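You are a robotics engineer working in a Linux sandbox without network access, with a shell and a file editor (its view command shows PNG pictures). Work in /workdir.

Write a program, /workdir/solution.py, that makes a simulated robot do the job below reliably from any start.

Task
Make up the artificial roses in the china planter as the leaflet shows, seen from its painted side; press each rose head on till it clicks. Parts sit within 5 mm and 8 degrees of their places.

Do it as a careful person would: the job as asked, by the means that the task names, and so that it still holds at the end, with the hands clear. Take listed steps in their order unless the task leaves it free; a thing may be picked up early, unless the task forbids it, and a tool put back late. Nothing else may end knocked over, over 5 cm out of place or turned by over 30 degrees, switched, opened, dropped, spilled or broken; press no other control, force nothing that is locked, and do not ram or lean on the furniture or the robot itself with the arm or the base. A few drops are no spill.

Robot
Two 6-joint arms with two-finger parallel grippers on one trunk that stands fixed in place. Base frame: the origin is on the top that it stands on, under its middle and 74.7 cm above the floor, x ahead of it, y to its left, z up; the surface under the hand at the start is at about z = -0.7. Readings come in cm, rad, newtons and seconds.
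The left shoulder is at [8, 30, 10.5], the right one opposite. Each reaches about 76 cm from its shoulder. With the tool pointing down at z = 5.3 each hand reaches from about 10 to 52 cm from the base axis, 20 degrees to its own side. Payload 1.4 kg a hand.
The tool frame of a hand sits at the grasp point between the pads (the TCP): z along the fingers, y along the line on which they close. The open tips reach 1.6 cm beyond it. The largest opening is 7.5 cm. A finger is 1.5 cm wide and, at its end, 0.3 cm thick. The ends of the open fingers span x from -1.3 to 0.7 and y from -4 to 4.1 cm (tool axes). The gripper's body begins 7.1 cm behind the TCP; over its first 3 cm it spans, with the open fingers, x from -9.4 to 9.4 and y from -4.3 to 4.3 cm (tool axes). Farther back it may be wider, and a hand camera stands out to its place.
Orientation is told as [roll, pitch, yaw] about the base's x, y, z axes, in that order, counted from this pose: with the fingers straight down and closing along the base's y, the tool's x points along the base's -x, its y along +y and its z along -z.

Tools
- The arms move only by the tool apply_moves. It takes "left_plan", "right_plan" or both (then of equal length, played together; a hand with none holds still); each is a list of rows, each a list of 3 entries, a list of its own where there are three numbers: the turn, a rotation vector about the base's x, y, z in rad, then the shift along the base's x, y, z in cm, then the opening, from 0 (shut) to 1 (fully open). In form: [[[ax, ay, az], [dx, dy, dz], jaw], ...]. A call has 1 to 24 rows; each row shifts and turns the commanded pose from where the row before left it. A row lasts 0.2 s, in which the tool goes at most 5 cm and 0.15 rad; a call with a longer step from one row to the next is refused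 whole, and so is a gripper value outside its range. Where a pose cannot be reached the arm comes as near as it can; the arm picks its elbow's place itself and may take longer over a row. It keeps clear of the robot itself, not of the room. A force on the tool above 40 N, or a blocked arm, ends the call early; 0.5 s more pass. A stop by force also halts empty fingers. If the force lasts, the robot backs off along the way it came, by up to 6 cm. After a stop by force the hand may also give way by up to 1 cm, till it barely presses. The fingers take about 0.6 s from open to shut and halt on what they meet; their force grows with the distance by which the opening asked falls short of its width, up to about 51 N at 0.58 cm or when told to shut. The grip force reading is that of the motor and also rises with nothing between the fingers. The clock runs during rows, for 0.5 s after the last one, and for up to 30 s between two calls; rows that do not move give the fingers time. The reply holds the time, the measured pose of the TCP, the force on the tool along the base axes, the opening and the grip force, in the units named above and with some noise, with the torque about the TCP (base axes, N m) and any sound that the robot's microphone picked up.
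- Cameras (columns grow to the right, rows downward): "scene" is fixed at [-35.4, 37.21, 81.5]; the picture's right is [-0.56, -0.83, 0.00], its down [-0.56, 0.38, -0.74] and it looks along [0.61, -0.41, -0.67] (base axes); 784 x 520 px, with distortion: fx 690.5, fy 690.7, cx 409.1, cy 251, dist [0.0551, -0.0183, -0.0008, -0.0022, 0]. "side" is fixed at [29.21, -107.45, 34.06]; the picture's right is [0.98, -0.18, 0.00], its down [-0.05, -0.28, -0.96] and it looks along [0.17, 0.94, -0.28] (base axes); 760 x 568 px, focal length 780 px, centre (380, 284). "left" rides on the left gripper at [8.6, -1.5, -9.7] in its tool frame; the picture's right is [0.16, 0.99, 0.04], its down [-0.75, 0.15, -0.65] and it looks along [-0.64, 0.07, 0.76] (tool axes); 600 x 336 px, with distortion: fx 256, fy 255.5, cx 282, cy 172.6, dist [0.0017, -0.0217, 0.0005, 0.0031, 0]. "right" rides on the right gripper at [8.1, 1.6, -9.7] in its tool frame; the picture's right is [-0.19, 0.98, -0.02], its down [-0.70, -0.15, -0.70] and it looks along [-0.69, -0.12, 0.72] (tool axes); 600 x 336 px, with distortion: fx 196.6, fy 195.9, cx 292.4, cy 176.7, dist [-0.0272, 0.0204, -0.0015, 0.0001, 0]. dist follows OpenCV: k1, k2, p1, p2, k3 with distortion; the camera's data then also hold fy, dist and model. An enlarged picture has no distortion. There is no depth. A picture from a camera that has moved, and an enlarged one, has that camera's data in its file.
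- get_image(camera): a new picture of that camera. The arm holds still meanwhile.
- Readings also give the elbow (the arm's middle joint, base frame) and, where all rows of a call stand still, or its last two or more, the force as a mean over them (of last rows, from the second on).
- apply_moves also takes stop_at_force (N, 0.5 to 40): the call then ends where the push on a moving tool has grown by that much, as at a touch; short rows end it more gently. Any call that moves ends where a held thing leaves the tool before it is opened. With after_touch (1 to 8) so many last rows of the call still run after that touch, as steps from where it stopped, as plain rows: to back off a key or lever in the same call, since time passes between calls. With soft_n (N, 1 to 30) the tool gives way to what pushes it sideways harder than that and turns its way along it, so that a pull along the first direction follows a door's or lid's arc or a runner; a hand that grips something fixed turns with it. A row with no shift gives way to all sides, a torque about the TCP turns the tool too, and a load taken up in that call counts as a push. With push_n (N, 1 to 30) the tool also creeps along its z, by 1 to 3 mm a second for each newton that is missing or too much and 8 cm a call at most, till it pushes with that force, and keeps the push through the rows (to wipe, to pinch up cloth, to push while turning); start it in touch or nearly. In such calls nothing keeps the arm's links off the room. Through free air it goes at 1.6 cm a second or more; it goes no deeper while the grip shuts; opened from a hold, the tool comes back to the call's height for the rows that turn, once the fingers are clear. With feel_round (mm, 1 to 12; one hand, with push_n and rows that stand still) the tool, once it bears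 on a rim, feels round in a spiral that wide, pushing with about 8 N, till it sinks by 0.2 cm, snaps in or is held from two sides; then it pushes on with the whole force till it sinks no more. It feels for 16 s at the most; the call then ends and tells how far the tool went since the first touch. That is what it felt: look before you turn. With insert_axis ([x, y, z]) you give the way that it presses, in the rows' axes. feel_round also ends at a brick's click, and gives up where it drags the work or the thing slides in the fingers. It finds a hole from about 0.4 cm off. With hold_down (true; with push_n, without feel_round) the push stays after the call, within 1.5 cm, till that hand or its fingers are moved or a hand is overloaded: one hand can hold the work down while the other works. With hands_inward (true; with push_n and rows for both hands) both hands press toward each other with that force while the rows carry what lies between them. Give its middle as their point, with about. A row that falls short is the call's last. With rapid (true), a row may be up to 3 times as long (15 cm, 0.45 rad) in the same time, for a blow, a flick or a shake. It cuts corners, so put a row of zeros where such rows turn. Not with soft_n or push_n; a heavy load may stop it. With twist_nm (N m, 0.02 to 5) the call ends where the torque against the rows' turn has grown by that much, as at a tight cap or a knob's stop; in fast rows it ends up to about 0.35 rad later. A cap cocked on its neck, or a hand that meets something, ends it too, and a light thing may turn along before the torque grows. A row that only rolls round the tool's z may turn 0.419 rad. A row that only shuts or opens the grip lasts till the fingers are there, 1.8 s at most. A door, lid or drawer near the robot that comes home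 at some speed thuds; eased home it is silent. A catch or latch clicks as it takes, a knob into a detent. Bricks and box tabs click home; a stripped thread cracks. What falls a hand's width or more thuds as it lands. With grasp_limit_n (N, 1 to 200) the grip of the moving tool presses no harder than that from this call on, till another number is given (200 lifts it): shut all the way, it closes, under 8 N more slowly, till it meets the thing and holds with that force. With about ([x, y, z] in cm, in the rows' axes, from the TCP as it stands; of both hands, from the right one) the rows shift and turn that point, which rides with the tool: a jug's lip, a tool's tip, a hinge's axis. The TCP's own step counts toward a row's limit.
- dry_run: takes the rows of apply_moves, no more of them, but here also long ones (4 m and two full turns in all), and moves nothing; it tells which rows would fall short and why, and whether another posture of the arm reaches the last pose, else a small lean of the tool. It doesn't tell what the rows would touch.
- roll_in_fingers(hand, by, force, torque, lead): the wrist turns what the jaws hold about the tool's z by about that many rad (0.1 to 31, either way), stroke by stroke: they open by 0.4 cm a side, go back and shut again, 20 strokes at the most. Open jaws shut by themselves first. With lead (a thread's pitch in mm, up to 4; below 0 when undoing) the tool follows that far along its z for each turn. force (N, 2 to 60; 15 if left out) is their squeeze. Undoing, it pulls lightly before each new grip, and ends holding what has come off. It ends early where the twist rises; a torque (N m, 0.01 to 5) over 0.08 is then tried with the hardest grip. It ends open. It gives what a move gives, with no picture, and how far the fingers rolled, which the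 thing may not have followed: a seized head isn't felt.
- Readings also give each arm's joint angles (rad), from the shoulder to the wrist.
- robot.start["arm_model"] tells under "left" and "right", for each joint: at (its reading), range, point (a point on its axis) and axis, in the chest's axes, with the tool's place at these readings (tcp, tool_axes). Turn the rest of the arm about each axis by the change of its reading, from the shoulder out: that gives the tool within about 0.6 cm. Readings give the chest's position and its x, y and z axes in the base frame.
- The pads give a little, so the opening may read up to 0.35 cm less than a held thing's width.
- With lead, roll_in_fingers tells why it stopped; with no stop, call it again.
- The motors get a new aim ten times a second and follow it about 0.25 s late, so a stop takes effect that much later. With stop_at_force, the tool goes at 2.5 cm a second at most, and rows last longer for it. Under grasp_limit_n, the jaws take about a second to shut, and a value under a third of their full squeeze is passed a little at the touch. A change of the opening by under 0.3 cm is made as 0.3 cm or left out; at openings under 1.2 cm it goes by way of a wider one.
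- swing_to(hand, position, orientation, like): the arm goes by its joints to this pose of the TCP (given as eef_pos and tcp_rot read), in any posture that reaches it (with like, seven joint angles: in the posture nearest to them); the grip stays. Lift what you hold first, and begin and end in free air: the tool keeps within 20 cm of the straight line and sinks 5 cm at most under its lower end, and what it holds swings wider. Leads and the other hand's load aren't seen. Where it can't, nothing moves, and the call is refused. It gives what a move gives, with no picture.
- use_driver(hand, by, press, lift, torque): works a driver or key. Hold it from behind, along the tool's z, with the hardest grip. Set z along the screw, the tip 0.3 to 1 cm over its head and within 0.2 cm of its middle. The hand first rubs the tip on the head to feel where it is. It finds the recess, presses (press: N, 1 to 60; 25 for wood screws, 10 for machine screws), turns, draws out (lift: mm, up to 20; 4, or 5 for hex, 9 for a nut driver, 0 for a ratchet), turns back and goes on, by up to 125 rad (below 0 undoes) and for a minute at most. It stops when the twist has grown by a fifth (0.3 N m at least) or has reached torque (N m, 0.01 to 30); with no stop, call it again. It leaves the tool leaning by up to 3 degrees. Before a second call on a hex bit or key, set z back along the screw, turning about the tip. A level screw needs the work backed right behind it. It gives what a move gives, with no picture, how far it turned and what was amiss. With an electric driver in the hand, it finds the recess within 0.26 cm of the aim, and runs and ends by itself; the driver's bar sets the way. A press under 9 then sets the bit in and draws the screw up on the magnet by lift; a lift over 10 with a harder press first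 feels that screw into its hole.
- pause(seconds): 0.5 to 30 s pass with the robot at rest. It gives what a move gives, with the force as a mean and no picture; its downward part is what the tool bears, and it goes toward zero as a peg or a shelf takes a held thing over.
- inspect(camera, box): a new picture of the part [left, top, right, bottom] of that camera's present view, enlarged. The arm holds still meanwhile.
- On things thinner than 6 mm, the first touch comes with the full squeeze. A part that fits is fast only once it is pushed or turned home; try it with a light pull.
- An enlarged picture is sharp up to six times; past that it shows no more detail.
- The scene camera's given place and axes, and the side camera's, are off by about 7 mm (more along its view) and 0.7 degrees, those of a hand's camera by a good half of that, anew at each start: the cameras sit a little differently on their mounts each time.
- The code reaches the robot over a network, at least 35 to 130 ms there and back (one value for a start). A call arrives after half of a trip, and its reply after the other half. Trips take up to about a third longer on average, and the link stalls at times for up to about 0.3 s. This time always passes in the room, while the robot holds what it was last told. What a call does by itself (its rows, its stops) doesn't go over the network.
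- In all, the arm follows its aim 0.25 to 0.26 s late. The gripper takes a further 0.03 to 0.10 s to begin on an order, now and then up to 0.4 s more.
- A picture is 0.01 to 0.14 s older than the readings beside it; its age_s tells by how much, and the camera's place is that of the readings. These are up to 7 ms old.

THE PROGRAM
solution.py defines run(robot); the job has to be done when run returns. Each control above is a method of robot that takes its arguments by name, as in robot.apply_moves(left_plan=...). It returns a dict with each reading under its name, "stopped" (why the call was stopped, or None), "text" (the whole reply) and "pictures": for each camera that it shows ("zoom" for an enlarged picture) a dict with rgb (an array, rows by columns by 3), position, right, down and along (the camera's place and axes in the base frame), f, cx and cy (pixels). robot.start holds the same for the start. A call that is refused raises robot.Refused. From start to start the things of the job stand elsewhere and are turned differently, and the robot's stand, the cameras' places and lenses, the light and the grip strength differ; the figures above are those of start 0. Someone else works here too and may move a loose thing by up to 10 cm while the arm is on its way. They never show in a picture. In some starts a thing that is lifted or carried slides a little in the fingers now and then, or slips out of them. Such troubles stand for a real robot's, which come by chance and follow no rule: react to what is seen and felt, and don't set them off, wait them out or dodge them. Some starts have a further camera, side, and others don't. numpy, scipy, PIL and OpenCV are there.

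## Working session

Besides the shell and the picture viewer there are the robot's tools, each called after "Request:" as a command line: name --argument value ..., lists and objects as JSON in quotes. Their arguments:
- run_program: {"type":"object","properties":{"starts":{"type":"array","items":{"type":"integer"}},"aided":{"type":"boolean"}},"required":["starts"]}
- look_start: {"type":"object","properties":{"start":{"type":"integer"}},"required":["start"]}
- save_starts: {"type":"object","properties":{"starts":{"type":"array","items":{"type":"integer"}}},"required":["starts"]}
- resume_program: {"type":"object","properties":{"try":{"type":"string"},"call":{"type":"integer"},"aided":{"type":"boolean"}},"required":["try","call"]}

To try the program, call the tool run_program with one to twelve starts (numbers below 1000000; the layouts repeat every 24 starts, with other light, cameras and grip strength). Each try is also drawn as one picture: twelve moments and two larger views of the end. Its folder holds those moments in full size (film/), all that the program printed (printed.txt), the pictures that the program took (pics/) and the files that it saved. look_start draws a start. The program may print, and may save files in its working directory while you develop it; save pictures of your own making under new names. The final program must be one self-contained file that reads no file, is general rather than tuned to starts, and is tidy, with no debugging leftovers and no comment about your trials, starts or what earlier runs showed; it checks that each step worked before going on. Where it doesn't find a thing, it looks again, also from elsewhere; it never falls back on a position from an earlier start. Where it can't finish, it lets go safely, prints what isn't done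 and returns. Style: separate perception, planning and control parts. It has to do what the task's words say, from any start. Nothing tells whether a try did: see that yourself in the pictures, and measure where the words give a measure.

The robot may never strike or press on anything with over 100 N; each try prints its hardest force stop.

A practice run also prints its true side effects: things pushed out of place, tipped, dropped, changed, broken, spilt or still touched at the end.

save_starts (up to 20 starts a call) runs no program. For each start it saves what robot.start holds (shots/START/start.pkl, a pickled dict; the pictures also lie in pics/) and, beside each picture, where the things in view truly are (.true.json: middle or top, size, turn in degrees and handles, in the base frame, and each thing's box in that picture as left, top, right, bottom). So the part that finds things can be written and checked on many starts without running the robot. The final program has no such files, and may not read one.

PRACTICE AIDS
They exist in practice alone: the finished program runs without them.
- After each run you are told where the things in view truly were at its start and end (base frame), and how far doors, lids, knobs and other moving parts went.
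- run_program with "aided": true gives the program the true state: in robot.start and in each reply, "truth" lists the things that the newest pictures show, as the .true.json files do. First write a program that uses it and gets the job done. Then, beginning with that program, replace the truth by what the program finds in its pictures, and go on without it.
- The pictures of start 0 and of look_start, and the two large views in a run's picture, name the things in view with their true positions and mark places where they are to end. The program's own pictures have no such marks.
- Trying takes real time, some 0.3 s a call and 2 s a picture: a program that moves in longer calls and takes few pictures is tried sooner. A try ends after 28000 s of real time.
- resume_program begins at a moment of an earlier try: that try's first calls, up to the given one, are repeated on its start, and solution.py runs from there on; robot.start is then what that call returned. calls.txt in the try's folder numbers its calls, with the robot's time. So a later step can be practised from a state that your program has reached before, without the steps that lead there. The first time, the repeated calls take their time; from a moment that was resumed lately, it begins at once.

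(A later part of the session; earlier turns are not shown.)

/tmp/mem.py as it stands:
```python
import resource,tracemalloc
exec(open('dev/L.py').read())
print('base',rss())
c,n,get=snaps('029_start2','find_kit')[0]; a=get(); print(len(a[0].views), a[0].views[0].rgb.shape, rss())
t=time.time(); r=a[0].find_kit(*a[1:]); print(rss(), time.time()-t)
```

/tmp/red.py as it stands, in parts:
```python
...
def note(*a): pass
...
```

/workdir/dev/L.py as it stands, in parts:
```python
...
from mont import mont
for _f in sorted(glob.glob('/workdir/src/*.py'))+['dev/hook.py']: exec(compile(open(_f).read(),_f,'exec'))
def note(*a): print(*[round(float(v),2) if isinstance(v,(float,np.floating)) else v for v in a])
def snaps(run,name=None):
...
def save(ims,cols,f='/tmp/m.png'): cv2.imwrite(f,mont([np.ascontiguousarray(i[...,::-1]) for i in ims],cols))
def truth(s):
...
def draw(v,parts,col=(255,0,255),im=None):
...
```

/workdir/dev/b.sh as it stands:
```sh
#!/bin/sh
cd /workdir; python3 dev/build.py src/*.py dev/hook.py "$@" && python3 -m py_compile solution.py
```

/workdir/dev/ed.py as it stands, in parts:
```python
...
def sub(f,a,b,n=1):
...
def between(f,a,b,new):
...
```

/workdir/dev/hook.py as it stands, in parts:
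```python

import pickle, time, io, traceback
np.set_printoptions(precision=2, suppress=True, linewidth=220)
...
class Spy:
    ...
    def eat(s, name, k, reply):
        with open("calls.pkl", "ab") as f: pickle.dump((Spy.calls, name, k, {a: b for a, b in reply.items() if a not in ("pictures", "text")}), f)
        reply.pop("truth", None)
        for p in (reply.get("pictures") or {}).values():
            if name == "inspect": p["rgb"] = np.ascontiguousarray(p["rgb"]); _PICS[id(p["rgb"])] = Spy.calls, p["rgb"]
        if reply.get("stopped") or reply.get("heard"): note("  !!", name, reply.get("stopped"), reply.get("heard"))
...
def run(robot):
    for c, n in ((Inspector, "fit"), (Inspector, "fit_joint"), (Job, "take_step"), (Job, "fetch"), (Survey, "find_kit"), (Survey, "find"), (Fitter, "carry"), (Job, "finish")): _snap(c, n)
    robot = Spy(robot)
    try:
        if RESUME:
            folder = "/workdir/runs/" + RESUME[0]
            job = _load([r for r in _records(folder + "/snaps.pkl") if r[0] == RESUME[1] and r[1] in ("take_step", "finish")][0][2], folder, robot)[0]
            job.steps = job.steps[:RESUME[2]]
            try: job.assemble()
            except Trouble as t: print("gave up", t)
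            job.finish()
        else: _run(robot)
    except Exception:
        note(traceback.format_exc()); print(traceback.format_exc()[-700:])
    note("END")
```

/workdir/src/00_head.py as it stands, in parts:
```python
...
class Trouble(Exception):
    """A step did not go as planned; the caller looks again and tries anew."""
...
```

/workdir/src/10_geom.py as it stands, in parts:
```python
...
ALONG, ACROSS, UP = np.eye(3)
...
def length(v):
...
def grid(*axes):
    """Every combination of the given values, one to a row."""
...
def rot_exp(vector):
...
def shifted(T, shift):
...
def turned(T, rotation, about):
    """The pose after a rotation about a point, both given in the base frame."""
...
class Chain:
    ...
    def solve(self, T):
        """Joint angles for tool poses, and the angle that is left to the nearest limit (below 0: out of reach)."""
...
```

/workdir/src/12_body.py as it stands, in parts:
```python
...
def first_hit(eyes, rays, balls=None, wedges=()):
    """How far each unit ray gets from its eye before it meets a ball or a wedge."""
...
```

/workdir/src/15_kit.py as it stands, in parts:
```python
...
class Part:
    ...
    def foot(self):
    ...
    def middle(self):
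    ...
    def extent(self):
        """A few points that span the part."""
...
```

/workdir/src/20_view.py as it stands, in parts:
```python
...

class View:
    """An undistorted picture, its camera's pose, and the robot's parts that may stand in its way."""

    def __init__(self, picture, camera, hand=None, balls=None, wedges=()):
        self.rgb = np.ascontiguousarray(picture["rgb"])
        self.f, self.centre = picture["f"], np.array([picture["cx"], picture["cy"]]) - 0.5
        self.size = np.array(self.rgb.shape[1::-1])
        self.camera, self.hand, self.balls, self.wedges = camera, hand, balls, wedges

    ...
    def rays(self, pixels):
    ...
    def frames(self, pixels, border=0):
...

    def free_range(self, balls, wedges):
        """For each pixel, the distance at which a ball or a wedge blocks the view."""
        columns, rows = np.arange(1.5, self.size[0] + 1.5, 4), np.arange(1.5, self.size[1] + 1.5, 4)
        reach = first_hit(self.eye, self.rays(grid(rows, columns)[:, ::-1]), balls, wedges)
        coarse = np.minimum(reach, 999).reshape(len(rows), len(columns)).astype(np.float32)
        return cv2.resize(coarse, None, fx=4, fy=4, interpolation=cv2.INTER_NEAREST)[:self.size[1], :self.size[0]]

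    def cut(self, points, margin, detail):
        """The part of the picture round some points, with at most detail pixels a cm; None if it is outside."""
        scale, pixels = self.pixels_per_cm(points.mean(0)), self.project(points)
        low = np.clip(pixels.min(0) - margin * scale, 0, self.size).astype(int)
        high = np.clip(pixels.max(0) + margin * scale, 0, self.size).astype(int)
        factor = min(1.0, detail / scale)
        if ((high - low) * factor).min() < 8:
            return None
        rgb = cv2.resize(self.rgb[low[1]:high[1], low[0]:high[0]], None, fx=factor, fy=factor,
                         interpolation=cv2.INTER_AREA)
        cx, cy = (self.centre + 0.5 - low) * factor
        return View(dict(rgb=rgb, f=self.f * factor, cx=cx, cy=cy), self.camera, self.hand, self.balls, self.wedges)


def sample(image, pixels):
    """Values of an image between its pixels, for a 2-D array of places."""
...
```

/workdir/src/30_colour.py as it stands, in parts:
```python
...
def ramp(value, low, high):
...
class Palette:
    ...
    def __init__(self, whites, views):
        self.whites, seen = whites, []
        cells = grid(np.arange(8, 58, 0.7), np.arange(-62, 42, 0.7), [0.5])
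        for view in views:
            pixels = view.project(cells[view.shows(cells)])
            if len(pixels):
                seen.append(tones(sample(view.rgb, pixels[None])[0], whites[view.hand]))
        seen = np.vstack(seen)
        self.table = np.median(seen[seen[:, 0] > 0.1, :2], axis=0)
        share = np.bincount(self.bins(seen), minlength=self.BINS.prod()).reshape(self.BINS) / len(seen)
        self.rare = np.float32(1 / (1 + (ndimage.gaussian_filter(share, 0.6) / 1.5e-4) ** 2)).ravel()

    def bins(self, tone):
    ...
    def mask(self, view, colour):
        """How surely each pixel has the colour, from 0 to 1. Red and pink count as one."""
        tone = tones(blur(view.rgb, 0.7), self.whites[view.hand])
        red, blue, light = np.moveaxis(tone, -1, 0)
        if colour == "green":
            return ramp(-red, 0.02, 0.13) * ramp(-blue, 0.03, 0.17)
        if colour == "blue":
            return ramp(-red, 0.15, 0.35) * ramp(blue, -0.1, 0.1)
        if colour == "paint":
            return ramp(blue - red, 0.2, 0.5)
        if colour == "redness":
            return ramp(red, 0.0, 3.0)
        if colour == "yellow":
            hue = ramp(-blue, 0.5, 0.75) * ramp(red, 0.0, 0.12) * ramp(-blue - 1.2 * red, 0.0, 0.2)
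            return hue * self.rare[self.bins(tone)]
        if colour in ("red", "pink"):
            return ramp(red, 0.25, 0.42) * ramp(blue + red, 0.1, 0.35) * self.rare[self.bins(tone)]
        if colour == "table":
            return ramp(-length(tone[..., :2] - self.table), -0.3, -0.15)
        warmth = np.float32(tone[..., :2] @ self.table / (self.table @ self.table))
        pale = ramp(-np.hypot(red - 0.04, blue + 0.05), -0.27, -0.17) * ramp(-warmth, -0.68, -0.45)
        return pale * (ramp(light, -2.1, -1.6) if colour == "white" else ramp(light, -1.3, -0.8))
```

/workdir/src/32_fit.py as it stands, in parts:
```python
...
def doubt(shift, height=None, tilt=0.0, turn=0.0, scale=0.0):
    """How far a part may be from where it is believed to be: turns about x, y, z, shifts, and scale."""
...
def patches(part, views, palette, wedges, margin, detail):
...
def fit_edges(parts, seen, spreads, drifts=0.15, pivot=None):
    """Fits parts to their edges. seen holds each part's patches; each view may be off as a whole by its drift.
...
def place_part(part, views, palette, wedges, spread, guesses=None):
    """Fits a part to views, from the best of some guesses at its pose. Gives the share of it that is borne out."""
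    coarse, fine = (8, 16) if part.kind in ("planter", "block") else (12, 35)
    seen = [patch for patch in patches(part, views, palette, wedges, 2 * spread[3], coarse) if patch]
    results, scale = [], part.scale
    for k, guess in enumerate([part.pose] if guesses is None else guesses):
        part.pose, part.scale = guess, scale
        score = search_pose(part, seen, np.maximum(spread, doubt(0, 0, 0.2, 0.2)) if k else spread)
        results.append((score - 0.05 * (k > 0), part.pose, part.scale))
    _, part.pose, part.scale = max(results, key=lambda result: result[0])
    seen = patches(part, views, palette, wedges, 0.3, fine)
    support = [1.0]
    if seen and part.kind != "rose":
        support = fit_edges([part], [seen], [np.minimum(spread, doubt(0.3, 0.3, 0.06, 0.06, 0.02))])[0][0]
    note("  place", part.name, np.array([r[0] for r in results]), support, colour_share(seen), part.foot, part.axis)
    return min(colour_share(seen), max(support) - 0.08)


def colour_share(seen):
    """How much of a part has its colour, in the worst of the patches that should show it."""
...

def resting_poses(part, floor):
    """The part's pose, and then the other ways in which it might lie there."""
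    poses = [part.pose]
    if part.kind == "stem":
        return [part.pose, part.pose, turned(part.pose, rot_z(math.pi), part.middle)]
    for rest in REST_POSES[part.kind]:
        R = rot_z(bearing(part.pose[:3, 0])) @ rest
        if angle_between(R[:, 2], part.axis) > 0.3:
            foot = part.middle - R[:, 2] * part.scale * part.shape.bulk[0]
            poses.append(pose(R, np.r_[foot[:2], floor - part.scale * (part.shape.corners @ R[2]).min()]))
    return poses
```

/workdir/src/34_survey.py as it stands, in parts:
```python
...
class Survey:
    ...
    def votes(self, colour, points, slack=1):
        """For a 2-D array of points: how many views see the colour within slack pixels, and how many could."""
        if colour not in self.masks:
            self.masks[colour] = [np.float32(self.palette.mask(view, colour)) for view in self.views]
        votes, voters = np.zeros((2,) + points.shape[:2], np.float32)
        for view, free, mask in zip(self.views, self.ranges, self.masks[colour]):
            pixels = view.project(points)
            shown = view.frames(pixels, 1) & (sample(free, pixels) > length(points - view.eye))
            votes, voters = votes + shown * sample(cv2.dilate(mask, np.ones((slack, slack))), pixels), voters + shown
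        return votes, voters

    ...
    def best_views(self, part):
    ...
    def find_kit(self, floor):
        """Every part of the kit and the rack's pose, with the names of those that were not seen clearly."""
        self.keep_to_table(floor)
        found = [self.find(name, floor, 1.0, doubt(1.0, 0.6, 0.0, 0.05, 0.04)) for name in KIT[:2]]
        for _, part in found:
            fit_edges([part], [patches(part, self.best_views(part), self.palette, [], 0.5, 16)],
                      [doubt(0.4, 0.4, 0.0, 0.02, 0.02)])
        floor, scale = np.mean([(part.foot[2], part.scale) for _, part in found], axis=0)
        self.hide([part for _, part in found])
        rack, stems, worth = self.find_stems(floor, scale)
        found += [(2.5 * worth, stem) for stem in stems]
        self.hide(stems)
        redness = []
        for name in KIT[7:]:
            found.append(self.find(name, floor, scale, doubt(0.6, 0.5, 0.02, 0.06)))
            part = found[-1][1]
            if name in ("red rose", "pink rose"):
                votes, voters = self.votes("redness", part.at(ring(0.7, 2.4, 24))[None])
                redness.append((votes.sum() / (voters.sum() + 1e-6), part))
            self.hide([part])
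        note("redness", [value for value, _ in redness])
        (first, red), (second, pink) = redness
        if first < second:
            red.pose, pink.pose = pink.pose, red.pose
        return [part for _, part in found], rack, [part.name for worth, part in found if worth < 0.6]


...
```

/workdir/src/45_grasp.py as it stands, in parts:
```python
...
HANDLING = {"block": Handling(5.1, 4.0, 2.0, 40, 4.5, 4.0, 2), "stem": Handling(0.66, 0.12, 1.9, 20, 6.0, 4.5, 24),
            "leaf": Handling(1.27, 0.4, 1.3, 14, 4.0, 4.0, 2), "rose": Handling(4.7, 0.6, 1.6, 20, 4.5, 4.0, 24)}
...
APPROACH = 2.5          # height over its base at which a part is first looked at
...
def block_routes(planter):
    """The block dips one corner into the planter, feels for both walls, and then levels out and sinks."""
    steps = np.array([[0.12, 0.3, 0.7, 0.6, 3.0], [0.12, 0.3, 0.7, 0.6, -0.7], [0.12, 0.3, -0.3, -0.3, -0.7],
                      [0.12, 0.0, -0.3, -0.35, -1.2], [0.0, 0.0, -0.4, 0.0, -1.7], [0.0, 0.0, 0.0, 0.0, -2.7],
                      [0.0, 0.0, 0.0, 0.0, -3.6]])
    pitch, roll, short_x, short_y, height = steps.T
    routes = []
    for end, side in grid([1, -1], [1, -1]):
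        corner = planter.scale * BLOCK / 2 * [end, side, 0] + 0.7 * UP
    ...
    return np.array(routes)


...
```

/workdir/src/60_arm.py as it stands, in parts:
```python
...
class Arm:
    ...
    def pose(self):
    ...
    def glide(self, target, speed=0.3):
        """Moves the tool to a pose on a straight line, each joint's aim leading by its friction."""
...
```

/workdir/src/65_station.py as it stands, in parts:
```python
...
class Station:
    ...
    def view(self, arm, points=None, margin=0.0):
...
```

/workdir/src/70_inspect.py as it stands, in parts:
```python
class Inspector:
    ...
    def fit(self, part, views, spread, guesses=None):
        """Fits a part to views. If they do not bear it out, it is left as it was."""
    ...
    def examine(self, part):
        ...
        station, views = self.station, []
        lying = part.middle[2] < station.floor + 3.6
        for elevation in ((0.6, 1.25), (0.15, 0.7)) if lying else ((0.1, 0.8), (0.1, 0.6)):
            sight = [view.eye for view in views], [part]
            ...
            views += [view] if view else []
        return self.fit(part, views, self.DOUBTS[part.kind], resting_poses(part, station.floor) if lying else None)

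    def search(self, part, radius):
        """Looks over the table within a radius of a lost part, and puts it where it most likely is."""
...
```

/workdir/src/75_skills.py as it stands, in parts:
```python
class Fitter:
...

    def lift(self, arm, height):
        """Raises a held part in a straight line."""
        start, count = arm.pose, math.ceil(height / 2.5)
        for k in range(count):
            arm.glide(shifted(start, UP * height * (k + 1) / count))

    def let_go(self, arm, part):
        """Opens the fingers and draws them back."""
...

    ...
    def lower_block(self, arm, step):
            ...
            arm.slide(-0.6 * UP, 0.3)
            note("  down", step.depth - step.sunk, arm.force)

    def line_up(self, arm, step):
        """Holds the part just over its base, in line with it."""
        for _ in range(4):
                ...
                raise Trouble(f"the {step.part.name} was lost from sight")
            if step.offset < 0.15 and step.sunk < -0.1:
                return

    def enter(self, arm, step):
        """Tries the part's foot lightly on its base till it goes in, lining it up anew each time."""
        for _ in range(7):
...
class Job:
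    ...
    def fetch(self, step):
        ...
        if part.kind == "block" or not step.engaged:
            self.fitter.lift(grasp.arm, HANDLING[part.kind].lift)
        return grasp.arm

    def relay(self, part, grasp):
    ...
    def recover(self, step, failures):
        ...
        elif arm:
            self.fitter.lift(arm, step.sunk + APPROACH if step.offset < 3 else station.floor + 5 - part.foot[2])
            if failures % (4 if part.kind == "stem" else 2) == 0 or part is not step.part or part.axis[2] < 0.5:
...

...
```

```bash
cd /workdir && python3 dev/calls.py 029_start13 836 945 leaf | grep -v inspe | awk '{print substr($0,1,230)}' | sed -e 's/array//' | awk 'NR%1==0' | cut -c1-230 | tail -52
```

```text
837 1394.5 apply l (6, ([ 2.83, -6.75, -1.72]), 0.0) [48.15, 14.06, 21.43] 0.0 10.9 [-1.1, 0.5, -2.1]   [([34.8, 10.5, 15.6], -42.0, 0), ([30.8, 14.1, 12.0], -42.0, 0), ([38.8, 6.9, 12.0], 138.0, 0), ([57.9, 22.1, 13.7], -82.
839 1399.4 apply l (18, ([-31.27,  33.39,  14.73]), 0.0) [17.46, 47.92, 35.8] 0.0 10.9 [0.2, 0.2, -2.6]   [([34.8, 10.5, 15.6], -42.0, 0), ([30.8, 14.1, 12.0], -42.0, 0), ([38.8, 6.9, 12.0], 138.0, 0), ([57.9, 22.1, 13.7], -8
840 1404.2 apply r (20, ([-25.32, -51.  ,  12.78]), 0.0) [16.3, -45.9, 34.09] 0.0 19.6 [2.1, 0.8, 2.2]   [([34.8, 10.5, 15.6], -42.0, 0), ([30.8, 14.1, 12.0], -42.0, 0), ([38.8, 6.9, 12.0], 138.0, 0)]
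841 1408.2 apply l (16, ([  2.08, -34.47,  -8.6 ]), 0.0) [19.42, 13.35, 27.35] 0.0 11.3 [0.2, 0.2, 0.4]   [([34.8, 10.5, 15.6], -42.0, 0), ([30.8, 14.1, 12.0], -42.0, 0), ([38.8, 6.9, 12.0], 138.0, 0), ([57.9, 22.1, 13.7], -8
845 1412.1 apply l (10, ([13.22,  0.18,  6.6 ]), 0.0) [31.98, 13.52, 33.75] 0.0 10.7 [-0.3, -0.1, -0.6]   [([34.8, 10.5, 15.6], -42.0, 0), ([30.8, 14.1, 12.0], -42.0, 0), ([38.8, 6.9, 12.0], 138.0, 0), ([57.9, 22.1, 13.7], -8
847 1418.2 apply l (24, ([-6.7 ,  3.79,  4.65]), 0.0) [25.65, 16.85, 38.13] 0.0 10.9 [0.8, 0.4, -0.5]   [([34.8, 10.5, 15.6], -42.0, 0), ([30.8, 14.1, 12.0], -42.0, 0), ([38.8, 6.9, 12.0], 138.0, 0), ([57.9, 22.1, 13.7], -82.
848 1419.3 apply l (2, ([0., 0., 0.]), 0.0) [25.65, 16.85, 38.13] 0.0 11.2 [1.6, 0.4, -1.2]   [([34.8, 10.5, 15.6], -42.0, 0), ([30.8, 14.1, 12.0], -42.0, 0), ([38.8, 6.9, 12.0], 138.0, 0), ([57.9, 22.1, 13.7], -82.0, 0)]
850 1425.1 apply l (23, ([-8.6 , 30.5 , -2.65]), 0.0) [17.17, 47.97, 36.17] 0.0 11.0 [0.3, -0.6, -0.3]   [([34.8, 10.5, 15.6], -42.0, 0), ([30.8, 14.1, 12.0], -42.0, 0), ([38.8, 6.9, 12.0], 138.0, 0)]
851 1429.7 apply r (19, ([23.49, 49.34, -0.09]), 0.0) [39.19, 2.81, 33.84] 0.0 20.2 [-1.5, -1.4, -0.5]   [([34.8, 10.5, 15.6], -42.0, 0), ([30.8, 14.1, 12.0], -42.0, 0), ([38.8, 6.9, 12.0], 138.0, 0), ([57.9, 22.1, 13.7], -82
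854 1433.5 apply r (11, ([ 4.75, -6.27, -1.84]), 0.0) [44.32, -3.2, 32.03] 0.0 19.1 [-1.9, -1.4, -1.3]   [([34.8, 10.5, 15.6], -42.0, 0), ([30.8, 14.1, 12.0], -42.0, 0), ([38.8, 6.9, 12.0], 138.0, 0), ([57.9, 22.1, 13.7], -82
856 1439.5 apply r (24, ([-12.33, -10.95,  -2.03]), 0.0) [32.06, -13.72, 29.72] 0.0 19.7 [0.2, 1.2, 2.5]   [([34.8, 10.5, 15.6], -42.0, 0), ([30.8, 14.1, 12.0], -42.0, 0), ([38.8, 6.9, 12.0], 138.0, 0)]
857 1441.5 apply r (6, ([-0.82, -0.46,  1.06]), 0.0) [31.22, -14.22, 30.82] 0.0 19.9 [-0.8, 1.4, 0.1]   [([34.8, 10.5, 15.6], -42.0, 0), ([30.8, 14.1, 12.0], -42.0, 0), ([38.8, 6.9, 12.0], 138.0, 0)]
860 1447.8 apply r (24, ([-15.09, -31.66,   2.9 ]), 0.0) [16.11, -46.29, 33.88] 0.0 19.6 [0.3, 0.6, -1.4]   [([34.8, 10.5, 15.6], -42.0, 0), ([30.8, 14.1, 12.0], -42.0, 0), ([38.8, 6.9, 12.0], 138.0, 0)]
861 1448.9 apply r (1, ([0., 0., 0.]), 0.0) [16.11, -46.3, 33.88] 0.0 19.6 [0.3, 0.5, -0.9]   [([34.8, 10.5, 15.6], -42.0, 0), ([30.8, 14.1, 12.0], -42.0, 0), ([38.8, 6.9, 12.0], 138.0, 0)]
862 1454.1 apply l (16, ([ 30.48, -29.9 , -21.7 ]), 0.0) [47.5, 18.01, 14.33] 0.0 10.4 [-0.1, -0.5, 0.8]   [([34.8, 10.5, 15.6], -42.0, 0), ([30.8, 14.1, 12.0], -42.0, 0), ([38.8, 6.9, 12.0], 138.0, 0), ([57.9, 22.1, 13.7], -
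864 1460.3 apply r (24, ([ 32.56,  46.83, -23.63]), 0.0) [48.61, 0.27, 10.65] 0.0 19.4 [0.3, 0.4, 0.7]   [([34.8, 10.5, 15.6], -42.0, 0), ([30.8, 14.1, 12.0], -42.0, 0), ([38.8, 6.9, 12.0], 138.0, 0), ([57.9, 22.1, 13.7], -82
866 1465.5 apply l (16, ([-30.48,  29.9 ,  21.7 ]), 0.0) [17.35, 47.76, 36.24] 0.0 11.4 [0.5, -0.9, -0.4]   [([34.8, 10.5, 15.6], -42.0, 0), ([30.8, 14.1, 12.0], -42.0, 0), ([38.8, 6.9, 12.0], 138.0, 0), ([57.9, 22.1, 13.7], 
867 1471.1 apply r (24, ([-32.56, -46.83,  23.63]), 0.0) [16.5, -45.98, 34.0] 0.0 19.8 [1.0, 0.0, 1.8]   [([34.8, 10.5, 15.6], -42.0, 0), ([30.8, 14.1, 12.0], -42.0, 0), ([38.8, 6.9, 12.0], 138.0, 0)]
868 1474.3 apply l (12, ([20.53,  1.29, -5.92]), 0.0) [37.2, 49.17, 30.23] 0.0 11.1 [-0.5, -1.4, -2.5]   [([34.8, 10.5, 15.6], -42.0, 0), ([30.8, 14.1, 12.0], -42.0, 0), ([38.8, 6.9, 12.0], 138.0, 0), ([57.9, 22.1, 13.7], -82
871 1478.6 apply l (14, ([-22.67,   6.1 ,  -2.24]), 0.0) [14.86, 55.45, 27.89] 0.0 11.2 [0.6, 1.9, 0.9]   [([34.8, 10.5, 15.6], -42.0, 0), ([30.8, 14.1, 12.0], -42.0, 0), ([38.8, 6.9, 12.0], 138.0, 0)]
876 1485.8 apply l (24, ([-3.7 ,  0.92,  7.23]), 0.0) [11.27, 55.93, 34.32] 0.0 10.4 [-0.2, -0.9, -0.1]   [([34.8, 10.5, 15.6], -42.0, 0), ([30.8, 14.1, 12.0], -42.0, 0), ([38.8, 6.9, 12.0], 138.0, 0)]
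877 1488.3 apply l (9, ([0.69, 1.86, 6.62]), 0.0) [11.93, 57.88, 40.92] 0.0 11.1 [-0.3, -0.2, -1.2]   [([34.8, 10.5, 15.6], -42.0, 0), ([30.8, 14.1, 12.0], -42.0, 0), ([38.8, 6.9, 12.0], 138.0, 0)]
880 1494.5 apply l (24, ([ 36.3 , -26.26,  -4.79]), 0.0) [47.8, 31.73, 36.96] 0.0 11.3 [-1.1, 0.0, -1.1]   [([34.8, 10.5, 15.6], -42.0, 0), ([30.8, 14.1, 12.0], -42.0, 0), ([38.8, 6.9, 12.0], 138.0, 0), ([57.9, 22.1, 13.7], -
883 1499.0 apply l (15, ([-20.25, -26.57,  -2.86]), 0.0) [28.66, 4.73, 33.88] 0.0 10.8 [0.7, -0.9, 1.4]   [([34.8, 10.5, 15.6], -42.0, 0), ([30.8, 14.1, 12.0], -42.0, 0), ([38.8, 6.9, 12.0], 138.0, 0), ([57.9, 22.1, 13.7], -8
887 1502.7 apply l (10, ([-23.31,   2.56,  -4.65]), 0.0) [4.74, 7.47, 29.23] 0.0 10.8 [-0.4, -1.0, 1.8]   [([34.8, 10.5, 15.6], -42.0, 0), ([30.8, 14.1, 12.0], -42.0, 0), ([38.8, 6.9, 12.0], 138.0, 0)]
892 1509.5 apply l (23, ([21.79,  5.19,  2.18]), 0.0) [26.11, 12.76, 31.49] 0.0 11.6 [-0.6, 0.3, 0.9]   [([34.8, 10.5, 15.6], -42.0, 0), ([30.8, 14.1, 12.0], -42.0, 0), ([38.8, 6.9, 12.0], 138.0, 0), ([57.9, 22.1, 13.7], -82.
897 1516.6 apply l (24, ([-8.78, 34.61,  4.27]), 0.0) [17.64, 47.57, 35.65] 0.0 10.6 [1.0, -1.0, -2.0]   [([34.8, 10.5, 15.6], -42.0, 0), ([30.8, 14.1, 12.0], -42.0, 0), ([38.8, 6.9, 12.0], 138.0, 0)]
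898 1518.1 apply l (3, ([-0.6 ,  0.3 ,  0.16]), 0.0) [17.01, 47.8, 35.94] 0.0 11.3 [0.4, 0.4, 1.5]   [([34.8, 10.5, 15.6], -42.0, 0), ([30.8, 14.1, 12.0], -42.0, 0), ([38.8, 6.9, 12.0], 138.0, 0)]
899 1521.9 apply r (15, ([ 3.78,  0.52, -7.1 ]), 0.0) [19.87, -45.21, 26.9] 0.0 19.6 [-0.4, -1.3, 0.5]   [([34.8, 10.5, 15.6], -42.0, 0), ([30.8, 14.1, 12.0], -42.0, 0), ([38.8, 6.9, 12.0], 138.0, 0)]
902 1525.2 apply r (9, ([12.9 , 10.29,  2.83]), 0.0) [32.35, -35.31, 29.24] 0.0 20.0 [0.0, -0.9, -1.6]   [([34.8, 10.5, 15.6], -42.0, 0), ([30.8, 14.1, 12.0], -42.0, 0), ([38.8, 6.9, 12.0], 138.0, 0)]
906 1529.2 apply r (10, ([-2.37, 22.48, -2.46]), 0.0) [30.16, -12.98, 27.53] 0.0 19.6 [-0.5, -0.6, 0.5]   [([34.8, 10.5, 15.6], -42.0, 0), ([30.8, 14.1, 12.0], -42.0, 0), ([38.8, 6.9, 12.0], 138.0, 0)]
911 1533.5 apply r (11, ([ 9.3 , -6.66, -0.29]), 0.0) [39.44, -19.5, 26.45] 0.0 19.8 [-0.6, -0.6, -0.1]   [([34.8, 10.5, 15.6], -42.0, 0), ([30.8, 14.1, 12.0], -42.0, 0), ([38.8, 6.9, 12.0], 138.0, 0)]
915 1540.1 apply r (24, ([  2.77, -28.03,  10.63]), 0.0) [42.41, -47.19, 37.67] 0.0 20.0 [-1.6, 0.8, -2.1]   [([34.8, 10.5, 15.6], -42.0, 0), ([30.8, 14.1, 12.0], -42.0, 0), ([38.8, 6.9, 12.0], 138.0, 0)]
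916 1541.3 apply r (2, ([0., 0., 0.]), 0.0) [42.42, -47.19, 37.67] 0.0 19.7 [-2.1, -0.3, -2.0]   [([34.8, 10.5, 15.6], -42.0, 0), ([30.8, 14.1, 12.0], -42.0, 0), ([38.8, 6.9, 12.0], 138.0, 0)]
919 1546.5 apply r (18, ([-17.92,  56.34,  -1.46]), 0.0) [24.95, 8.42, 36.36] 0.0 19.1 [-0.3, -2.2, -3.6]   [([34.8, 10.5, 15.6], -42.0, 0), ([30.8, 14.1, 12.0], -42.0, 0), ([38.8, 6.9, 12.0], 138.0, 0)]
923 1553.1 apply r (24, ([-17.85, -67.75,  -3.57]), 0.0) [7.0, -59.06, 32.25] 0.0 19.5 [0.9, -1.0, 1.5]   [([34.8, 10.5, 15.6], -42.0, 0), ([30.8, 14.1, 12.0], -42.0, 0), ([38.8, 6.9, 12.0], 138.0, 0)]
924 1554.8 apply r (5, ([-8.42,  2.56, -0.9 ]), 0.0) [-1.32, -56.47, 31.46] 0.0 20.0 [1.5, -0.5, 1.6]   [([34.8, 10.5, 15.6], -42.0, 0), ([30.8, 14.1, 12.0], -42.0, 0), ([38.8, 6.9, 12.0], 138.0, 0)]
927 1559.1 apply r (14, ([17.81, 10.25,  2.32]), 0.0) [16.14, -46.58, 33.63] 0.0 19.9 [-0.1, -0.1, -0.9]   [([34.8, 10.5, 15.6], -42.0, 0), ([30.8, 14.1, 12.0], -42.0, 0), ([38.8, 6.9, 12.0], 138.0, 0)]
928 1567.2 apply r (14, ([ 15.59,  24.47, -27.15]), 0.0) [31.65, -21.43, 7.33] 0.0 19.7 [0.1, -0.8, 1.6]   [([34.8, 10.5, 15.6], -42.0, 0), ([30.8, 14.1, 12.0], -42.0, 0), ([38.8, 6.9, 12.0], 138.0, 0)]
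930 1571.5 apply r (15, ([-7.36, 15.38, -1.5 ]), 0.0) [24.15, -6.19, 4.96] 0.0 19.0 [0.7, 1.6, 0.1]   [([34.8, 10.5, 15.6], -42.0, 0), ([30.8, 14.1, 12.0], -42.0, 0), ([38.8, 6.9, 12.0], 138.0, 0), ([57.9, 22.1, 13.7], -82.0,
932 1577.2 apply r (17, ([ -8.23, -39.85,  28.65]), 0.0) [16.4, -46.21, 33.86] 0.0 19.7 [1.5, 0.1, -1.8]   [([34.8, 10.5, 15.6], -42.0, 0), ([30.8, 14.1, 12.0], -42.0, 0), ([38.8, 6.9, 12.0], 138.0, 0)]
933 1582.8 apply l (24, ([ 18.79, -62.24, -15.92]), 0.0) [35.84, -14.25, 21.09] 0.0 10.9 [-0.2, 0.4, 1.2]   [([34.8, 10.5, 15.6], -42.0, 0), ([30.8, 14.1, 12.0], -42.0, 0), ([38.8, 6.9, 12.0], 138.0, 0), ([57.9, 22.1, 13.7], 
934 1584.9 apply l (7, ([-12.85,  -5.96, -12.55]), 0.0) [23.06, -20.44, 8.0] 0.0 10.9 [0.0, 0.8, -0.4]   [([34.8, 10.5, 15.6], -42.0, 0), ([30.8, 14.1, 12.0], -42.0, 0), ([38.8, 6.9, 12.0], 138.0, 0)]
935 1586.7 apply l (3, ([0., 0., 0.]), 0.89) [23.06, -20.44, 7.96] 6.73 0.1 [-0.7, 0.9, 0.7]   [([34.8, 10.5, 15.6], -42.0, 0), ([30.8, 14.1, 12.0], -42.0, 0), ([38.8, 6.9, 12.0], 138.0, 0)]
937 1588.8 apply l (5, ([-0.11, -1.21, -1.1 ]), 0.89) [22.74, -21.2, 6.68] 6.73 0.1 [-0.9, 1.6, -0.3]   [([34.8, 10.5, 15.6], -42.0, 0), ([30.8, 14.1, 12.0], -42.0, 0), ([38.8, 6.9, 12.0], 138.0, 0)]
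938 1590.6 apply l (5, ([-0.24, -1.09, -1.41]), 0.89) [22.47, -22.45, 5.22] 6.73 0.0 [-0.3, 2.7, 0.5]   [([34.8, 10.5, 15.6], -42.0, 0), ([30.8, 14.1, 12.0], -42.0, 0), ([38.8, 6.9, 12.0], 138.0, 0)]
939 1592.3 apply l (4, ([-0.45, -0.35, -1.97]), 0.89) [22.34, -23.13, 3.98] 6.73 0.1 [0.0, 1.4, 1.2]   [([34.8, 10.5, 15.6], -42.0, 0), ([30.8, 14.1, 12.0], -42.0, 0), ([38.8, 6.9, 12.0], 138.0, 0)]
940 1594.9 apply l (5, ([0., 0., 0.]), 0.0) [22.23, -23.07, 3.62] 4.03 15.9 [-1.1, 2.1, -0.2]   [([34.8, 10.5, 15.6], -42.0, 0), ([30.8, 14.1, 12.0], -42.0, 0), ([38.8, 6.9, 12.0], 138.0, 0)]
941 1596.8 apply l (6, ([0.23, 0.14, 3.31]), 0.0) [22.3, -22.85, 4.87] 3.97 17.7 [-1.0, -0.3, -1.4]   [([34.8, 10.5, 15.6], -42.0, 0), ([30.8, 14.1, 12.0], -42.0, 0), ([38.8, 6.9, 12.0], 138.0, 0)]
942 1598.8 apply l (6, ([0.04, 0.08, 2.02]), 0.0) [22.31, -22.75, 6.48] 3.97 17.2 [1.0, -0.2, -0.3]   [([34.8, 10.5, 15.6], -42.0, 0), ([30.8, 14.1, 12.0], -42.0, 0), ([38.8, 6.9, 12.0], 138.0, 0)]
943 1600.5 apply r (4, ([0., 0., 0.]), 0.0) [16.41, -46.21, 33.86] 0.0 19.1 [0.9, 0.1, -1.6]   [([34.8, 10.5, 15.6], -42.0, 0), ([30.8, 14.1, 12.0], -42.0, 0), ([38.8, 6.9, 12.0], 138.0, 0)]
944 1605.9 apply l (23, ([19.59, 25.43, 11.18]), 0.0) [42.11, 1.41, 19.56] 3.97 17.1 [0.3, -1.3, 1.1]   [([34.8, 11.1, 15.6], -51.0, 2), ([30.9, 14.4, 12.0], -45.0, 2), ([38.9, 7.4, 12.0], 70.0, 2), ([57.9, 22.1, 13.7], -82.0
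```

```bash
cd /workdir && cat dev/ed.py && cat > /tmp/e1.py <<'EOF'
exec(open('dev/ed.py').read())
# memory
sub('34','''        if colour not in self.masks:
            self.masks[colour] = [np.float32(self.palette.mask(view, colour)) for view in self.views]''',
'''        if colour not in self.masks:
            self.masks = {colour: [np.uint8(255 * self.palette.mask(view, colour)) for view in self.views]}''')
sub('34','''            shown = view.frames(pixels, 1) & (sample(free, pixels) > length(points - view.eye))
            votes, voters = votes + shown * sample(cv2.dilate(mask, np.ones((slack, slack))), pixels), voters + shown
        return votes, voters''','''            shown = view.frames(pixels, 1) & (sample(free, pixels // RANGE_STEP) > length(points - view.eye))
            votes, voters = votes + shown * sample(cv2.dilate(mask, np.ones((slack, slack))), pixels), voters + shown
        return votes / 255, voters''')
between('20','    def free_range(','    def cut(','''    def free_range(self, balls, wedges):
        """For squares of RANGE_STEP pixels, the distance at which a ball or a wedge blocks the view."""
        columns, rows = (np.arange(0, size, RANGE_STEP) + (RANGE_STEP - 1) / 2 for size in self.size)
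        reach = first_hit(self.eye, self.rays(grid(rows, columns)[:, ::-1]), balls, wedges)
        return np.float32(np.minimum(reach, 999).reshape(len(rows), len(columns)))

''')
sub('20','''class View:''','''RANGE_STEP = 4


class View:''')
# red and pink
sub('30','''        self.whites, seen = whites, []''','''        self.whites, seen = whites, []
        self.blush = None           # the redness between that of the pink rose and that of the red one''')
sub('30','''from 0 to 1. Red and pink count as one."""''','''from 0 to 1. Red and pink count as one till both are found."""''')
sub('30','''        if colour == "redness":
            return ramp(red, 0.0, 3.0)
''','''        redness = ramp(red - blue, 0.0, 3.0)
        if colour == "redness":
            return redness
''')
sub('30','''            return ramp(red, 0.25, 0.42) * ramp(blue + red, 0.1, 0.35) * self.rare[self.bins(tone)]''',
'''            hue = ramp(red, 0.25, 0.42) * ramp(blue + red, 0.1, 0.35) * self.rare[self.bins(tone)]
            beyond = 0.0 if self.blush is None else (redness - self.blush) * (1 if colour == "red" else -1)
            return hue * ramp(beyond, -0.07, 0.0)''')
sub('34','''        redness = []
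''','''        redness, self.palette.blush = [], None
''')
sub('34','''        if first < second:
''','''        self.palette.blush = (first + second) / 2
        if first < second:
''')
# a rose is also borne out by its outline
sub('32','''    _, part.pose, part.scale = max(results, key=lambda result: result[0])
    seen = patches(part, views, palette, wedges, 0.3, fine)
    support = [1.0]
    if seen and part.kind != "rose":
        support = fit_edges([part], [seen], [np.minimum(spread, doubt(0.3, 0.3, 0.06, 0.06, 0.02))])[0][0]
    note("  place", part.name, np.array([r[0] for r in results]), support, colour_share(seen), part.foot, part.axis)
    return min(colour_share(seen), max(support) - 0.08)''','''    score, part.pose, part.scale = max(results, key=lambda result: result[0])
    seen = patches(part, views, palette, wedges, 0.3, fine)
    if part.kind == "rose" or not seen:
        note("  place", part.name, np.array([r[0] for r in results]), colour_share(seen), part.foot, part.axis)
        return max(colour_share(seen), score - 0.15)
    support = fit_edges([part], [seen], [np.minimum(spread, doubt(0.3, 0.3, 0.06, 0.06, 0.02))])[0][0]
    note("  place", part.name, np.array([r[0] for r in results]), support, colour_share(seen), part.foot, part.axis)
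    return min(colour_share(seen), max(support) - 0.08)''')
EOF
python3 /tmp/e1.py; grep -h "place .* rose" runs/02[5-9]*/notes.txt | python3 -c "
import sys,re
for l in sys.stdin:
    m=re.search(r'place (\w+) rose \[([^\]]*)\] \[1.0\] ([\d.]+)',l)
    if m:
        s=max(map(float,m[2].split())); c=float(m[3])
        if s<0.8 or c<0.7: print(m[1],s,c,end=' | ')
"
```

```text
import glob
def F(k): return glob.glob(f'/workdir/src/{k}*.py')[0] if k[0].isdigit() else k
def sub(f,a,b,n=1):
    f=F(f); s=open(f).read(); assert a in s,(f,a); open(f,'w').write(s.replace(a,b) if n==0 else s.replace(a,b,n))
def between(f,a,b,new):
    f=F(f); s=open(f).read(); i=s.index(a); j=s.index(b,i+1) if b else len(s); open(f,'w').write(s[:i]+new+s[j:])
pink 0.74 0.71 | pink 0.86 0.26 | pink 0.86 0.39 | pink 0.31 0.0 | pink 0.81 0.56 | pink 0.88 0.63 | pink 0.63 0.41 | pink 0.98 0.48 | pink 0.15 0.0 | pink 0.16 0.0 | pink 0.43 0.0 | pink 0.34 0.0 | pink 0.1 0.0 | pink 0.28 0.05 | pink 0.2 0.0 | pink 0.22 0.0 | pink 0.14 0.0 | pink 0.16 0.0 | pink 0.1 0.0 | pink 0.06 0.0 | pink 0.15 0.0 | pink 0.15 0.0 | pink 0.2 0.0 | blue 0.18 0.0 | blue 0.11 0.0 | 
```

```bash
cd /workdir && cat > /tmp/e2.py <<'EOF'
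exec(open('dev/ed.py').read())
between('45','    steps = np.array([[0.12, 0.3, 0.7','    pitch, roll, short_x','''    steps = np.array([[0.1, 0.3, 1.2, 0.6, 3.0], [0.1, 0.3, 1.2, 0.6, -0.7], [0.1, 0.3, -0.5, -0.3, -0.7],
                      [0.1, 0.0, -0.8, -0.35, -1.1], [0.0, 0.0, -0.9, 0.0, -1.6], [0.0, 0.0, -0.3, 0.0, -2.7],
                      [0.0, 0.0, 0.0, 0.0, -3.6]])
''')
sub('75','''            note("  down", step.depth - step.sunk, arm.force)
''','''            note("  down", step.depth - step.sunk, arm.force)
        if step.sunk < step.depth - 1.6:
            raise Trouble("the block stuck in the planter")
''')
sub('75','''            if step.offset < 0.15 and step.sunk < -0.1:
                return
''','''            if step.offset < 0.15 and step.sunk < -0.1:
                return
        if step.offset > 0.6:
            raise Trouble(f"the {step.part.name} could not be brought over the {step.base.name}")
''')
sub('dev/hook.py','''_PICS[id(p["rgb"])] = Spy.calls, p["rgb"]''','''_PICS[id(p["rgb"])] = Spy.calls, weakref.finalize(p["rgb"], _PICS.pop, id(p["rgb"]), None)''')
sub('dev/hook.py','import pickle, time,','import weakref, resource, pickle, time,')
sub('dev/hook.py','note("END")','note("END", resource.getrusage(resource.RUSAGE_SELF).ru_maxrss // 1024, "MB")')
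EOF
python3 /tmp/e2.py; grep -h -A1 "  down" runs/02[5-9]*/notes.txt | grep down | cut -c1-80; python3 /tmp/mem.py | tail -3; cat > /tmp/t.py <<'EOF'
exec(open('dev/L.py').read())
for c,n,get in snaps('029_start13','fit'):
    if c in(834,838,931,787):
        a=get(); a[0].palette.blush=(1.65+.5)/6; print(c,a[0].fit(*a[1:]))
EOF
python3 /tmp/t.py
```

```text
[424|48|225]   down 0.52 [0.1 0.3 2.8]
[426|48|226]   down 0.49 [1.7 1.7 6.4]
[385|48|213]   down 0.83 [-1.2  0.1  6.2]
[403|50|220]   down 0.9 [ 2.3 -0.5  0.3]
[405|50|221]   down 0.6 [1.4 1.8 3.9]
[406|50|222]   down 0.54 [1.4 1.  9.1]
[358|46|219]   down 0.81 [ 0.4 -0.7  0.7]
[359|46|220]   down 0.25 [ 0.1 -0.2  1.7]
[618|65|221]   down 0.51 [ 0.  -1.1  2.4]
[620|65|222]   down 0.48 [2.  0.7 5. ]
[655|64|251]   down 0.62 [1.4 0.6 3.5]
[657|64|252]   down 0.57 [ 0.6 -0.6  4.2]
[659|64|253]   down 0.54 [-0.3 -0.9  5.3]
[661|64|254]   down 0.5 [-0.4 -1.1  8.5]
[827|167|292]   down 0.92 [ 0.7 -0.3  0.9]
[829|167|293]   down 0.51 [-0.7  0.9  3.3]
[831|167|294]   down 0.48 [0.  1.6 6.2]
[583|63|214]   down 0.68 [-0.7 -1.1  2.7]
[585|63|215]   down 0.67 [-0.6  1.   9.7]
39 (332, 600, 3) (155, 205)
planter [0.69, 0.58, 0.52] [1.44, 1.3, 1.08]
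block [0.38, 0.36, 0.33] [1.14, 1.07, 0.82]
  place pink rose [1.05] 0.76 [ 51.72 -32.05   0.09] [0.03 0.06 1.  ]
787 True
  place pink rose [0.86] 0.26 [42.2   3.3  12.52] [0.03 0.01 1.  ]
834 True
  place pink rose [0.85] 0.39 [42.21  3.32 12.58] [ 0.01 -0.01  1.  ]
838 True
  place pink rose [0.14 0.33 0.47 0.43 0.2  0.21 0.27 0.29] 0.12 [ 21.91 -20.17   0.58] [ 0.77 -0.44  0.46]
931 FalseTraceback (most recent call last):
  File "/tmp/mem.py", line 6, in <module>
    t=time.time(); r=a[0].find_kit(*a[1:]); print(rss(), time.time()-t)
                     ~~~~~~~~~~~~~^^^^^^^^
  File "/workdir/src/34_survey.py", line 119, in find_kit
    self.hide([part for _, part in found])
    ~~~~~~~~~^^^^^^^^^^^^^^^^^^^^^^^^^^^^^
  File "/workdir/src/34_survey.py", line 43, in hide
    self.ranges = [np.minimum(free, view.free_range(None, wedges)) for free, view in zip(self.ranges, self.views)]
                   ~~~~~~~~~~^^^^^^^^^^^^^^^^^^^^^^^^^^^^^^^^^^^^^
ValueError: operands could not be broadcast together with shapes (332,600) (83,150) 
```

```bash
cd /workdir && cat > /tmp/e3.py <<'EOF'
exec(open('dev/ed.py').read())
between('75','    def lift(self','    def let_go','''    def lift(self, arm, height):
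        """Raises a held part in a straight line, as far as the arm reaches."""
        for target in shifted(arm.pose, np.linspace(0, height, 2 + int(abs(height) / 2.5))[1:, None] * UP):
            if height > 0 and arm.chain.solve(target)[1] > -0.04:
                arm.glide(target)

''')
sub('75','''            self.fitter.lift(grasp.arm, HANDLING[part.kind].lift)
        return grasp.arm
''','''            self.fitter.lift(grasp.arm, HANDLING[part.kind].lift + step.sunk * step.engaged)
        return grasp.arm
''')
sub('75','''self.fitter.lift(arm, step.sunk + APPROACH if step.offset < 3 else station.floor + 5 - part.foot[2])''',
'''self.fitter.lift(arm, 3.5 + (step.sunk if step.offset < 3 else station.floor + 1.5 - part.foot[2]))''')
between('32','def resting_poses','        return [part.pose, part.pose','''def is_lying(part, floor):
    return part.middle[2] < floor + 3.6


def resting_poses(part, floor):
    """The part's pose, and then the other ways in which it might rest there."""
    poses = [part.pose]
    if not is_lying(part, floor):
        pitches = (-0.17, 0.17) if part.kind == "block" else ()
        return poses + [turned(part.pose, rot_exp(pitch * part.pose[:3, 1]), part.middle) for pitch in pitches]
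    if part.kind == "stem":
''')
sub('70','''        lying = part.middle[2] < station.floor + 3.6
''','''        lying = is_lying(part, station.floor)
''')
sub('70','resting_poses(part, station.floor) if lying else None)','resting_poses(part, station.floor))')
sub('/tmp/mem.py','t=time.time();','a[0].ranges=[v.free_range(v.balls,v.wedges) for v in a[0].views]; t=time.time();')
EOF
python3 /tmp/e3.py; python3 /tmp/mem.py | tail -13 | cut -c1-100; dev/b.sh; python3 dev/fake.py q 3 2>&1 | tail -3
```

```text
planter [0.75, 0.59, 0.59] [1.5, 1.27, 1.31]
block [0.83, 0.66, 0.65] [1.59, 1.12, 1.33]
stems 0.68 [[-0.5, 0.0, -0.20000000298023224], [0.0, -0.4000000059604645, -0.10000000149011612], [0.
leaf [0.64, 0.63, 0.62] [1.22, 1.36, 1.45]
leaf [0.64, 0.63, 0.31] [1.22, 1.36]
leaf [0.64, 0.31, 0.28] [1.22]
red rose [0.73, 0.65, 0.0] [1.12, 1.01]
pink rose [0.65, 0.02, 0.01] [1.01]
yellow rose [0.56, 0.0, 0.0] [1.01]
blue rose [0.72, 0.0, 0.0] [1.2]
white rose [0.78, 0.62, 0.48] [1.2, 0.86, 0.82]
redness [np.float32(0.41176474), np.float32(0.1549531)]
(168, 265) 17.60628843307495
3 14 s calls 392 sim 717 takes 15 worst [(-4.07, 'rose'), (-1.82, 'leaf'), (-1.47, 'leaf')] []
```

```bash
cd /workdir && grep -H "\] stems " runs/*/notes.txt | python3 -c "
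import sys,re,itertools,numpy as np
for l in sys.stdin:
    try: C=np.array(eval(l[l.index('[['):]))
    except Exception: continue
    s=sorted(sum(C[i,p[i]] for i in range(5)) for p in set(itertools.permutations([0,0,1,1,2])))
    print(l.split('/')[1],'%.1f %.1f'%(s[0],s[1]-s[0]),end=' | ')
"; ls runs | tr '\n' ' ' | cut -c1-1500; du -sh runs; df -h /workdir | tail -1
```

```text
028_start0 -4.4 1.4 | 028_start2 -4.5 1.3 | 028_start3 -3.4 0.5 | 028_start9 -3.9 1.2 | 029_start0 -3.9 0.8 | 029_start1 -4.6 1.6 | 029_start13 -4.1 1.0 | 029_start13 -4.0 0.8 | 029_start13 -3.9 0.7 | 029_start2 -1.6 0.0 | 029_start4 -4.4 1.4 | 029_start5 -2.8 0.2 | 029_start8 -3.7 0.8 | 029_start9 -2.6 0.1 | 003_start0 004_start13 005_start0 006_start0 006_start24 006_start48 007_start0 008_start0 008_start24 009_start0 010_start0 011_start0 012_start0 013_start0 014_start0 015_start0 016_start0 017_start0 018_start0 019_start0 020_start0 021_start0 022_start0 023_start0 024_start1 024_start10 024_start11 024_start13 024_start2 024_start3 024_start4 024_start5 024_start6 024_start7 024_start8 024_start9 025_start13 025_start5 025_start8 026_start32 026_start45 027_start48 027_start49 027_start50 027_start51 027_start53 027_start57 027_start58 027_start61 027_start62 027_start65 027_start67 027_start70 028_start0 028_start2 028_start3 028_start9 029_start0 029_start1 029_start13 029_start2 029_start4 029_start5 029_start8 029_start9 
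6.6G	runs
/dev/vda        252G  8.3G   73G  11% /
```

```bash
cd /workdir && cat > /tmp/t.py <<'EOF'
exec(open('dev/L.py').read())
def note(*a): pass
ims=[]
for run in ('029_start2','029_start9'):
    c,n,get=snaps(run,'find_kit')[0]; a=get(); S=a[0]; S.ranges=[v.free_range(v.balls,v.wedges) for v in S.views]; S.palette.blush=None
    parts,rack,_=S.find_kit(*a[1:]); st=[p for p in parts if p.kind=='stem']; S.wedges=[]
    print([(p.name[0],p.foot.round(1).tolist()) for p in st]); print([(t['name'][0],t['centre']) for t in truth(int(run[9:])) if 'flower' in t['name']])
    for v in S.best_views(st[2])[:4]:
        w=v.cut(np.vstack([p.extent() for p in st]),4,99); im=draw(w,st); k=330/max(im.shape); im=cv2.resize(im,None,fx=k,fy=k); o=np.zeros((331,331,3),np.uint8); o[:im.shape[0],:im.shape[1]]=im; ims.append(o[::-1,::-1])
save(ims,4)
EOF
python3 /tmp/t.py
```

```text
[('s', [13.5, -22.9, 0.8]), ('m', [15.5, -19.5, 0.8]), ('s', [17.2, -16.3, 0.8]), ('m', [19.1, -12.5, 0.8]), ('l', [20.8, -9.0, 0.8])]
[('s', [43.2, 9.7, 5.9]), ('m', [43.2, 21.5, 7.5]), ('l', [42.9, 25.4, 9.1]), ('m', [43.2, 13.6, 7.5]), ('s', [43.2, 17.5, 5.9])]
[('l', [25.6, 15.3, 0.3]), ('m', [26.4, 19.5, 0.3]), ('m', [27.1, 23.8, 0.3]), ('s', [27.9, 27.9, 0.3]), ('s', [28.8, 31.8, 0.3])]
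[('s', [50.7, 55.2, 6.0]), ('m', [49.7, 46.7, 7.7]), ('l', [50.8, 59.4, 9.4]), ('m', [50.2, 50.9, 7.7]), ('s', [49.2, 42.5, 6.0])]
```

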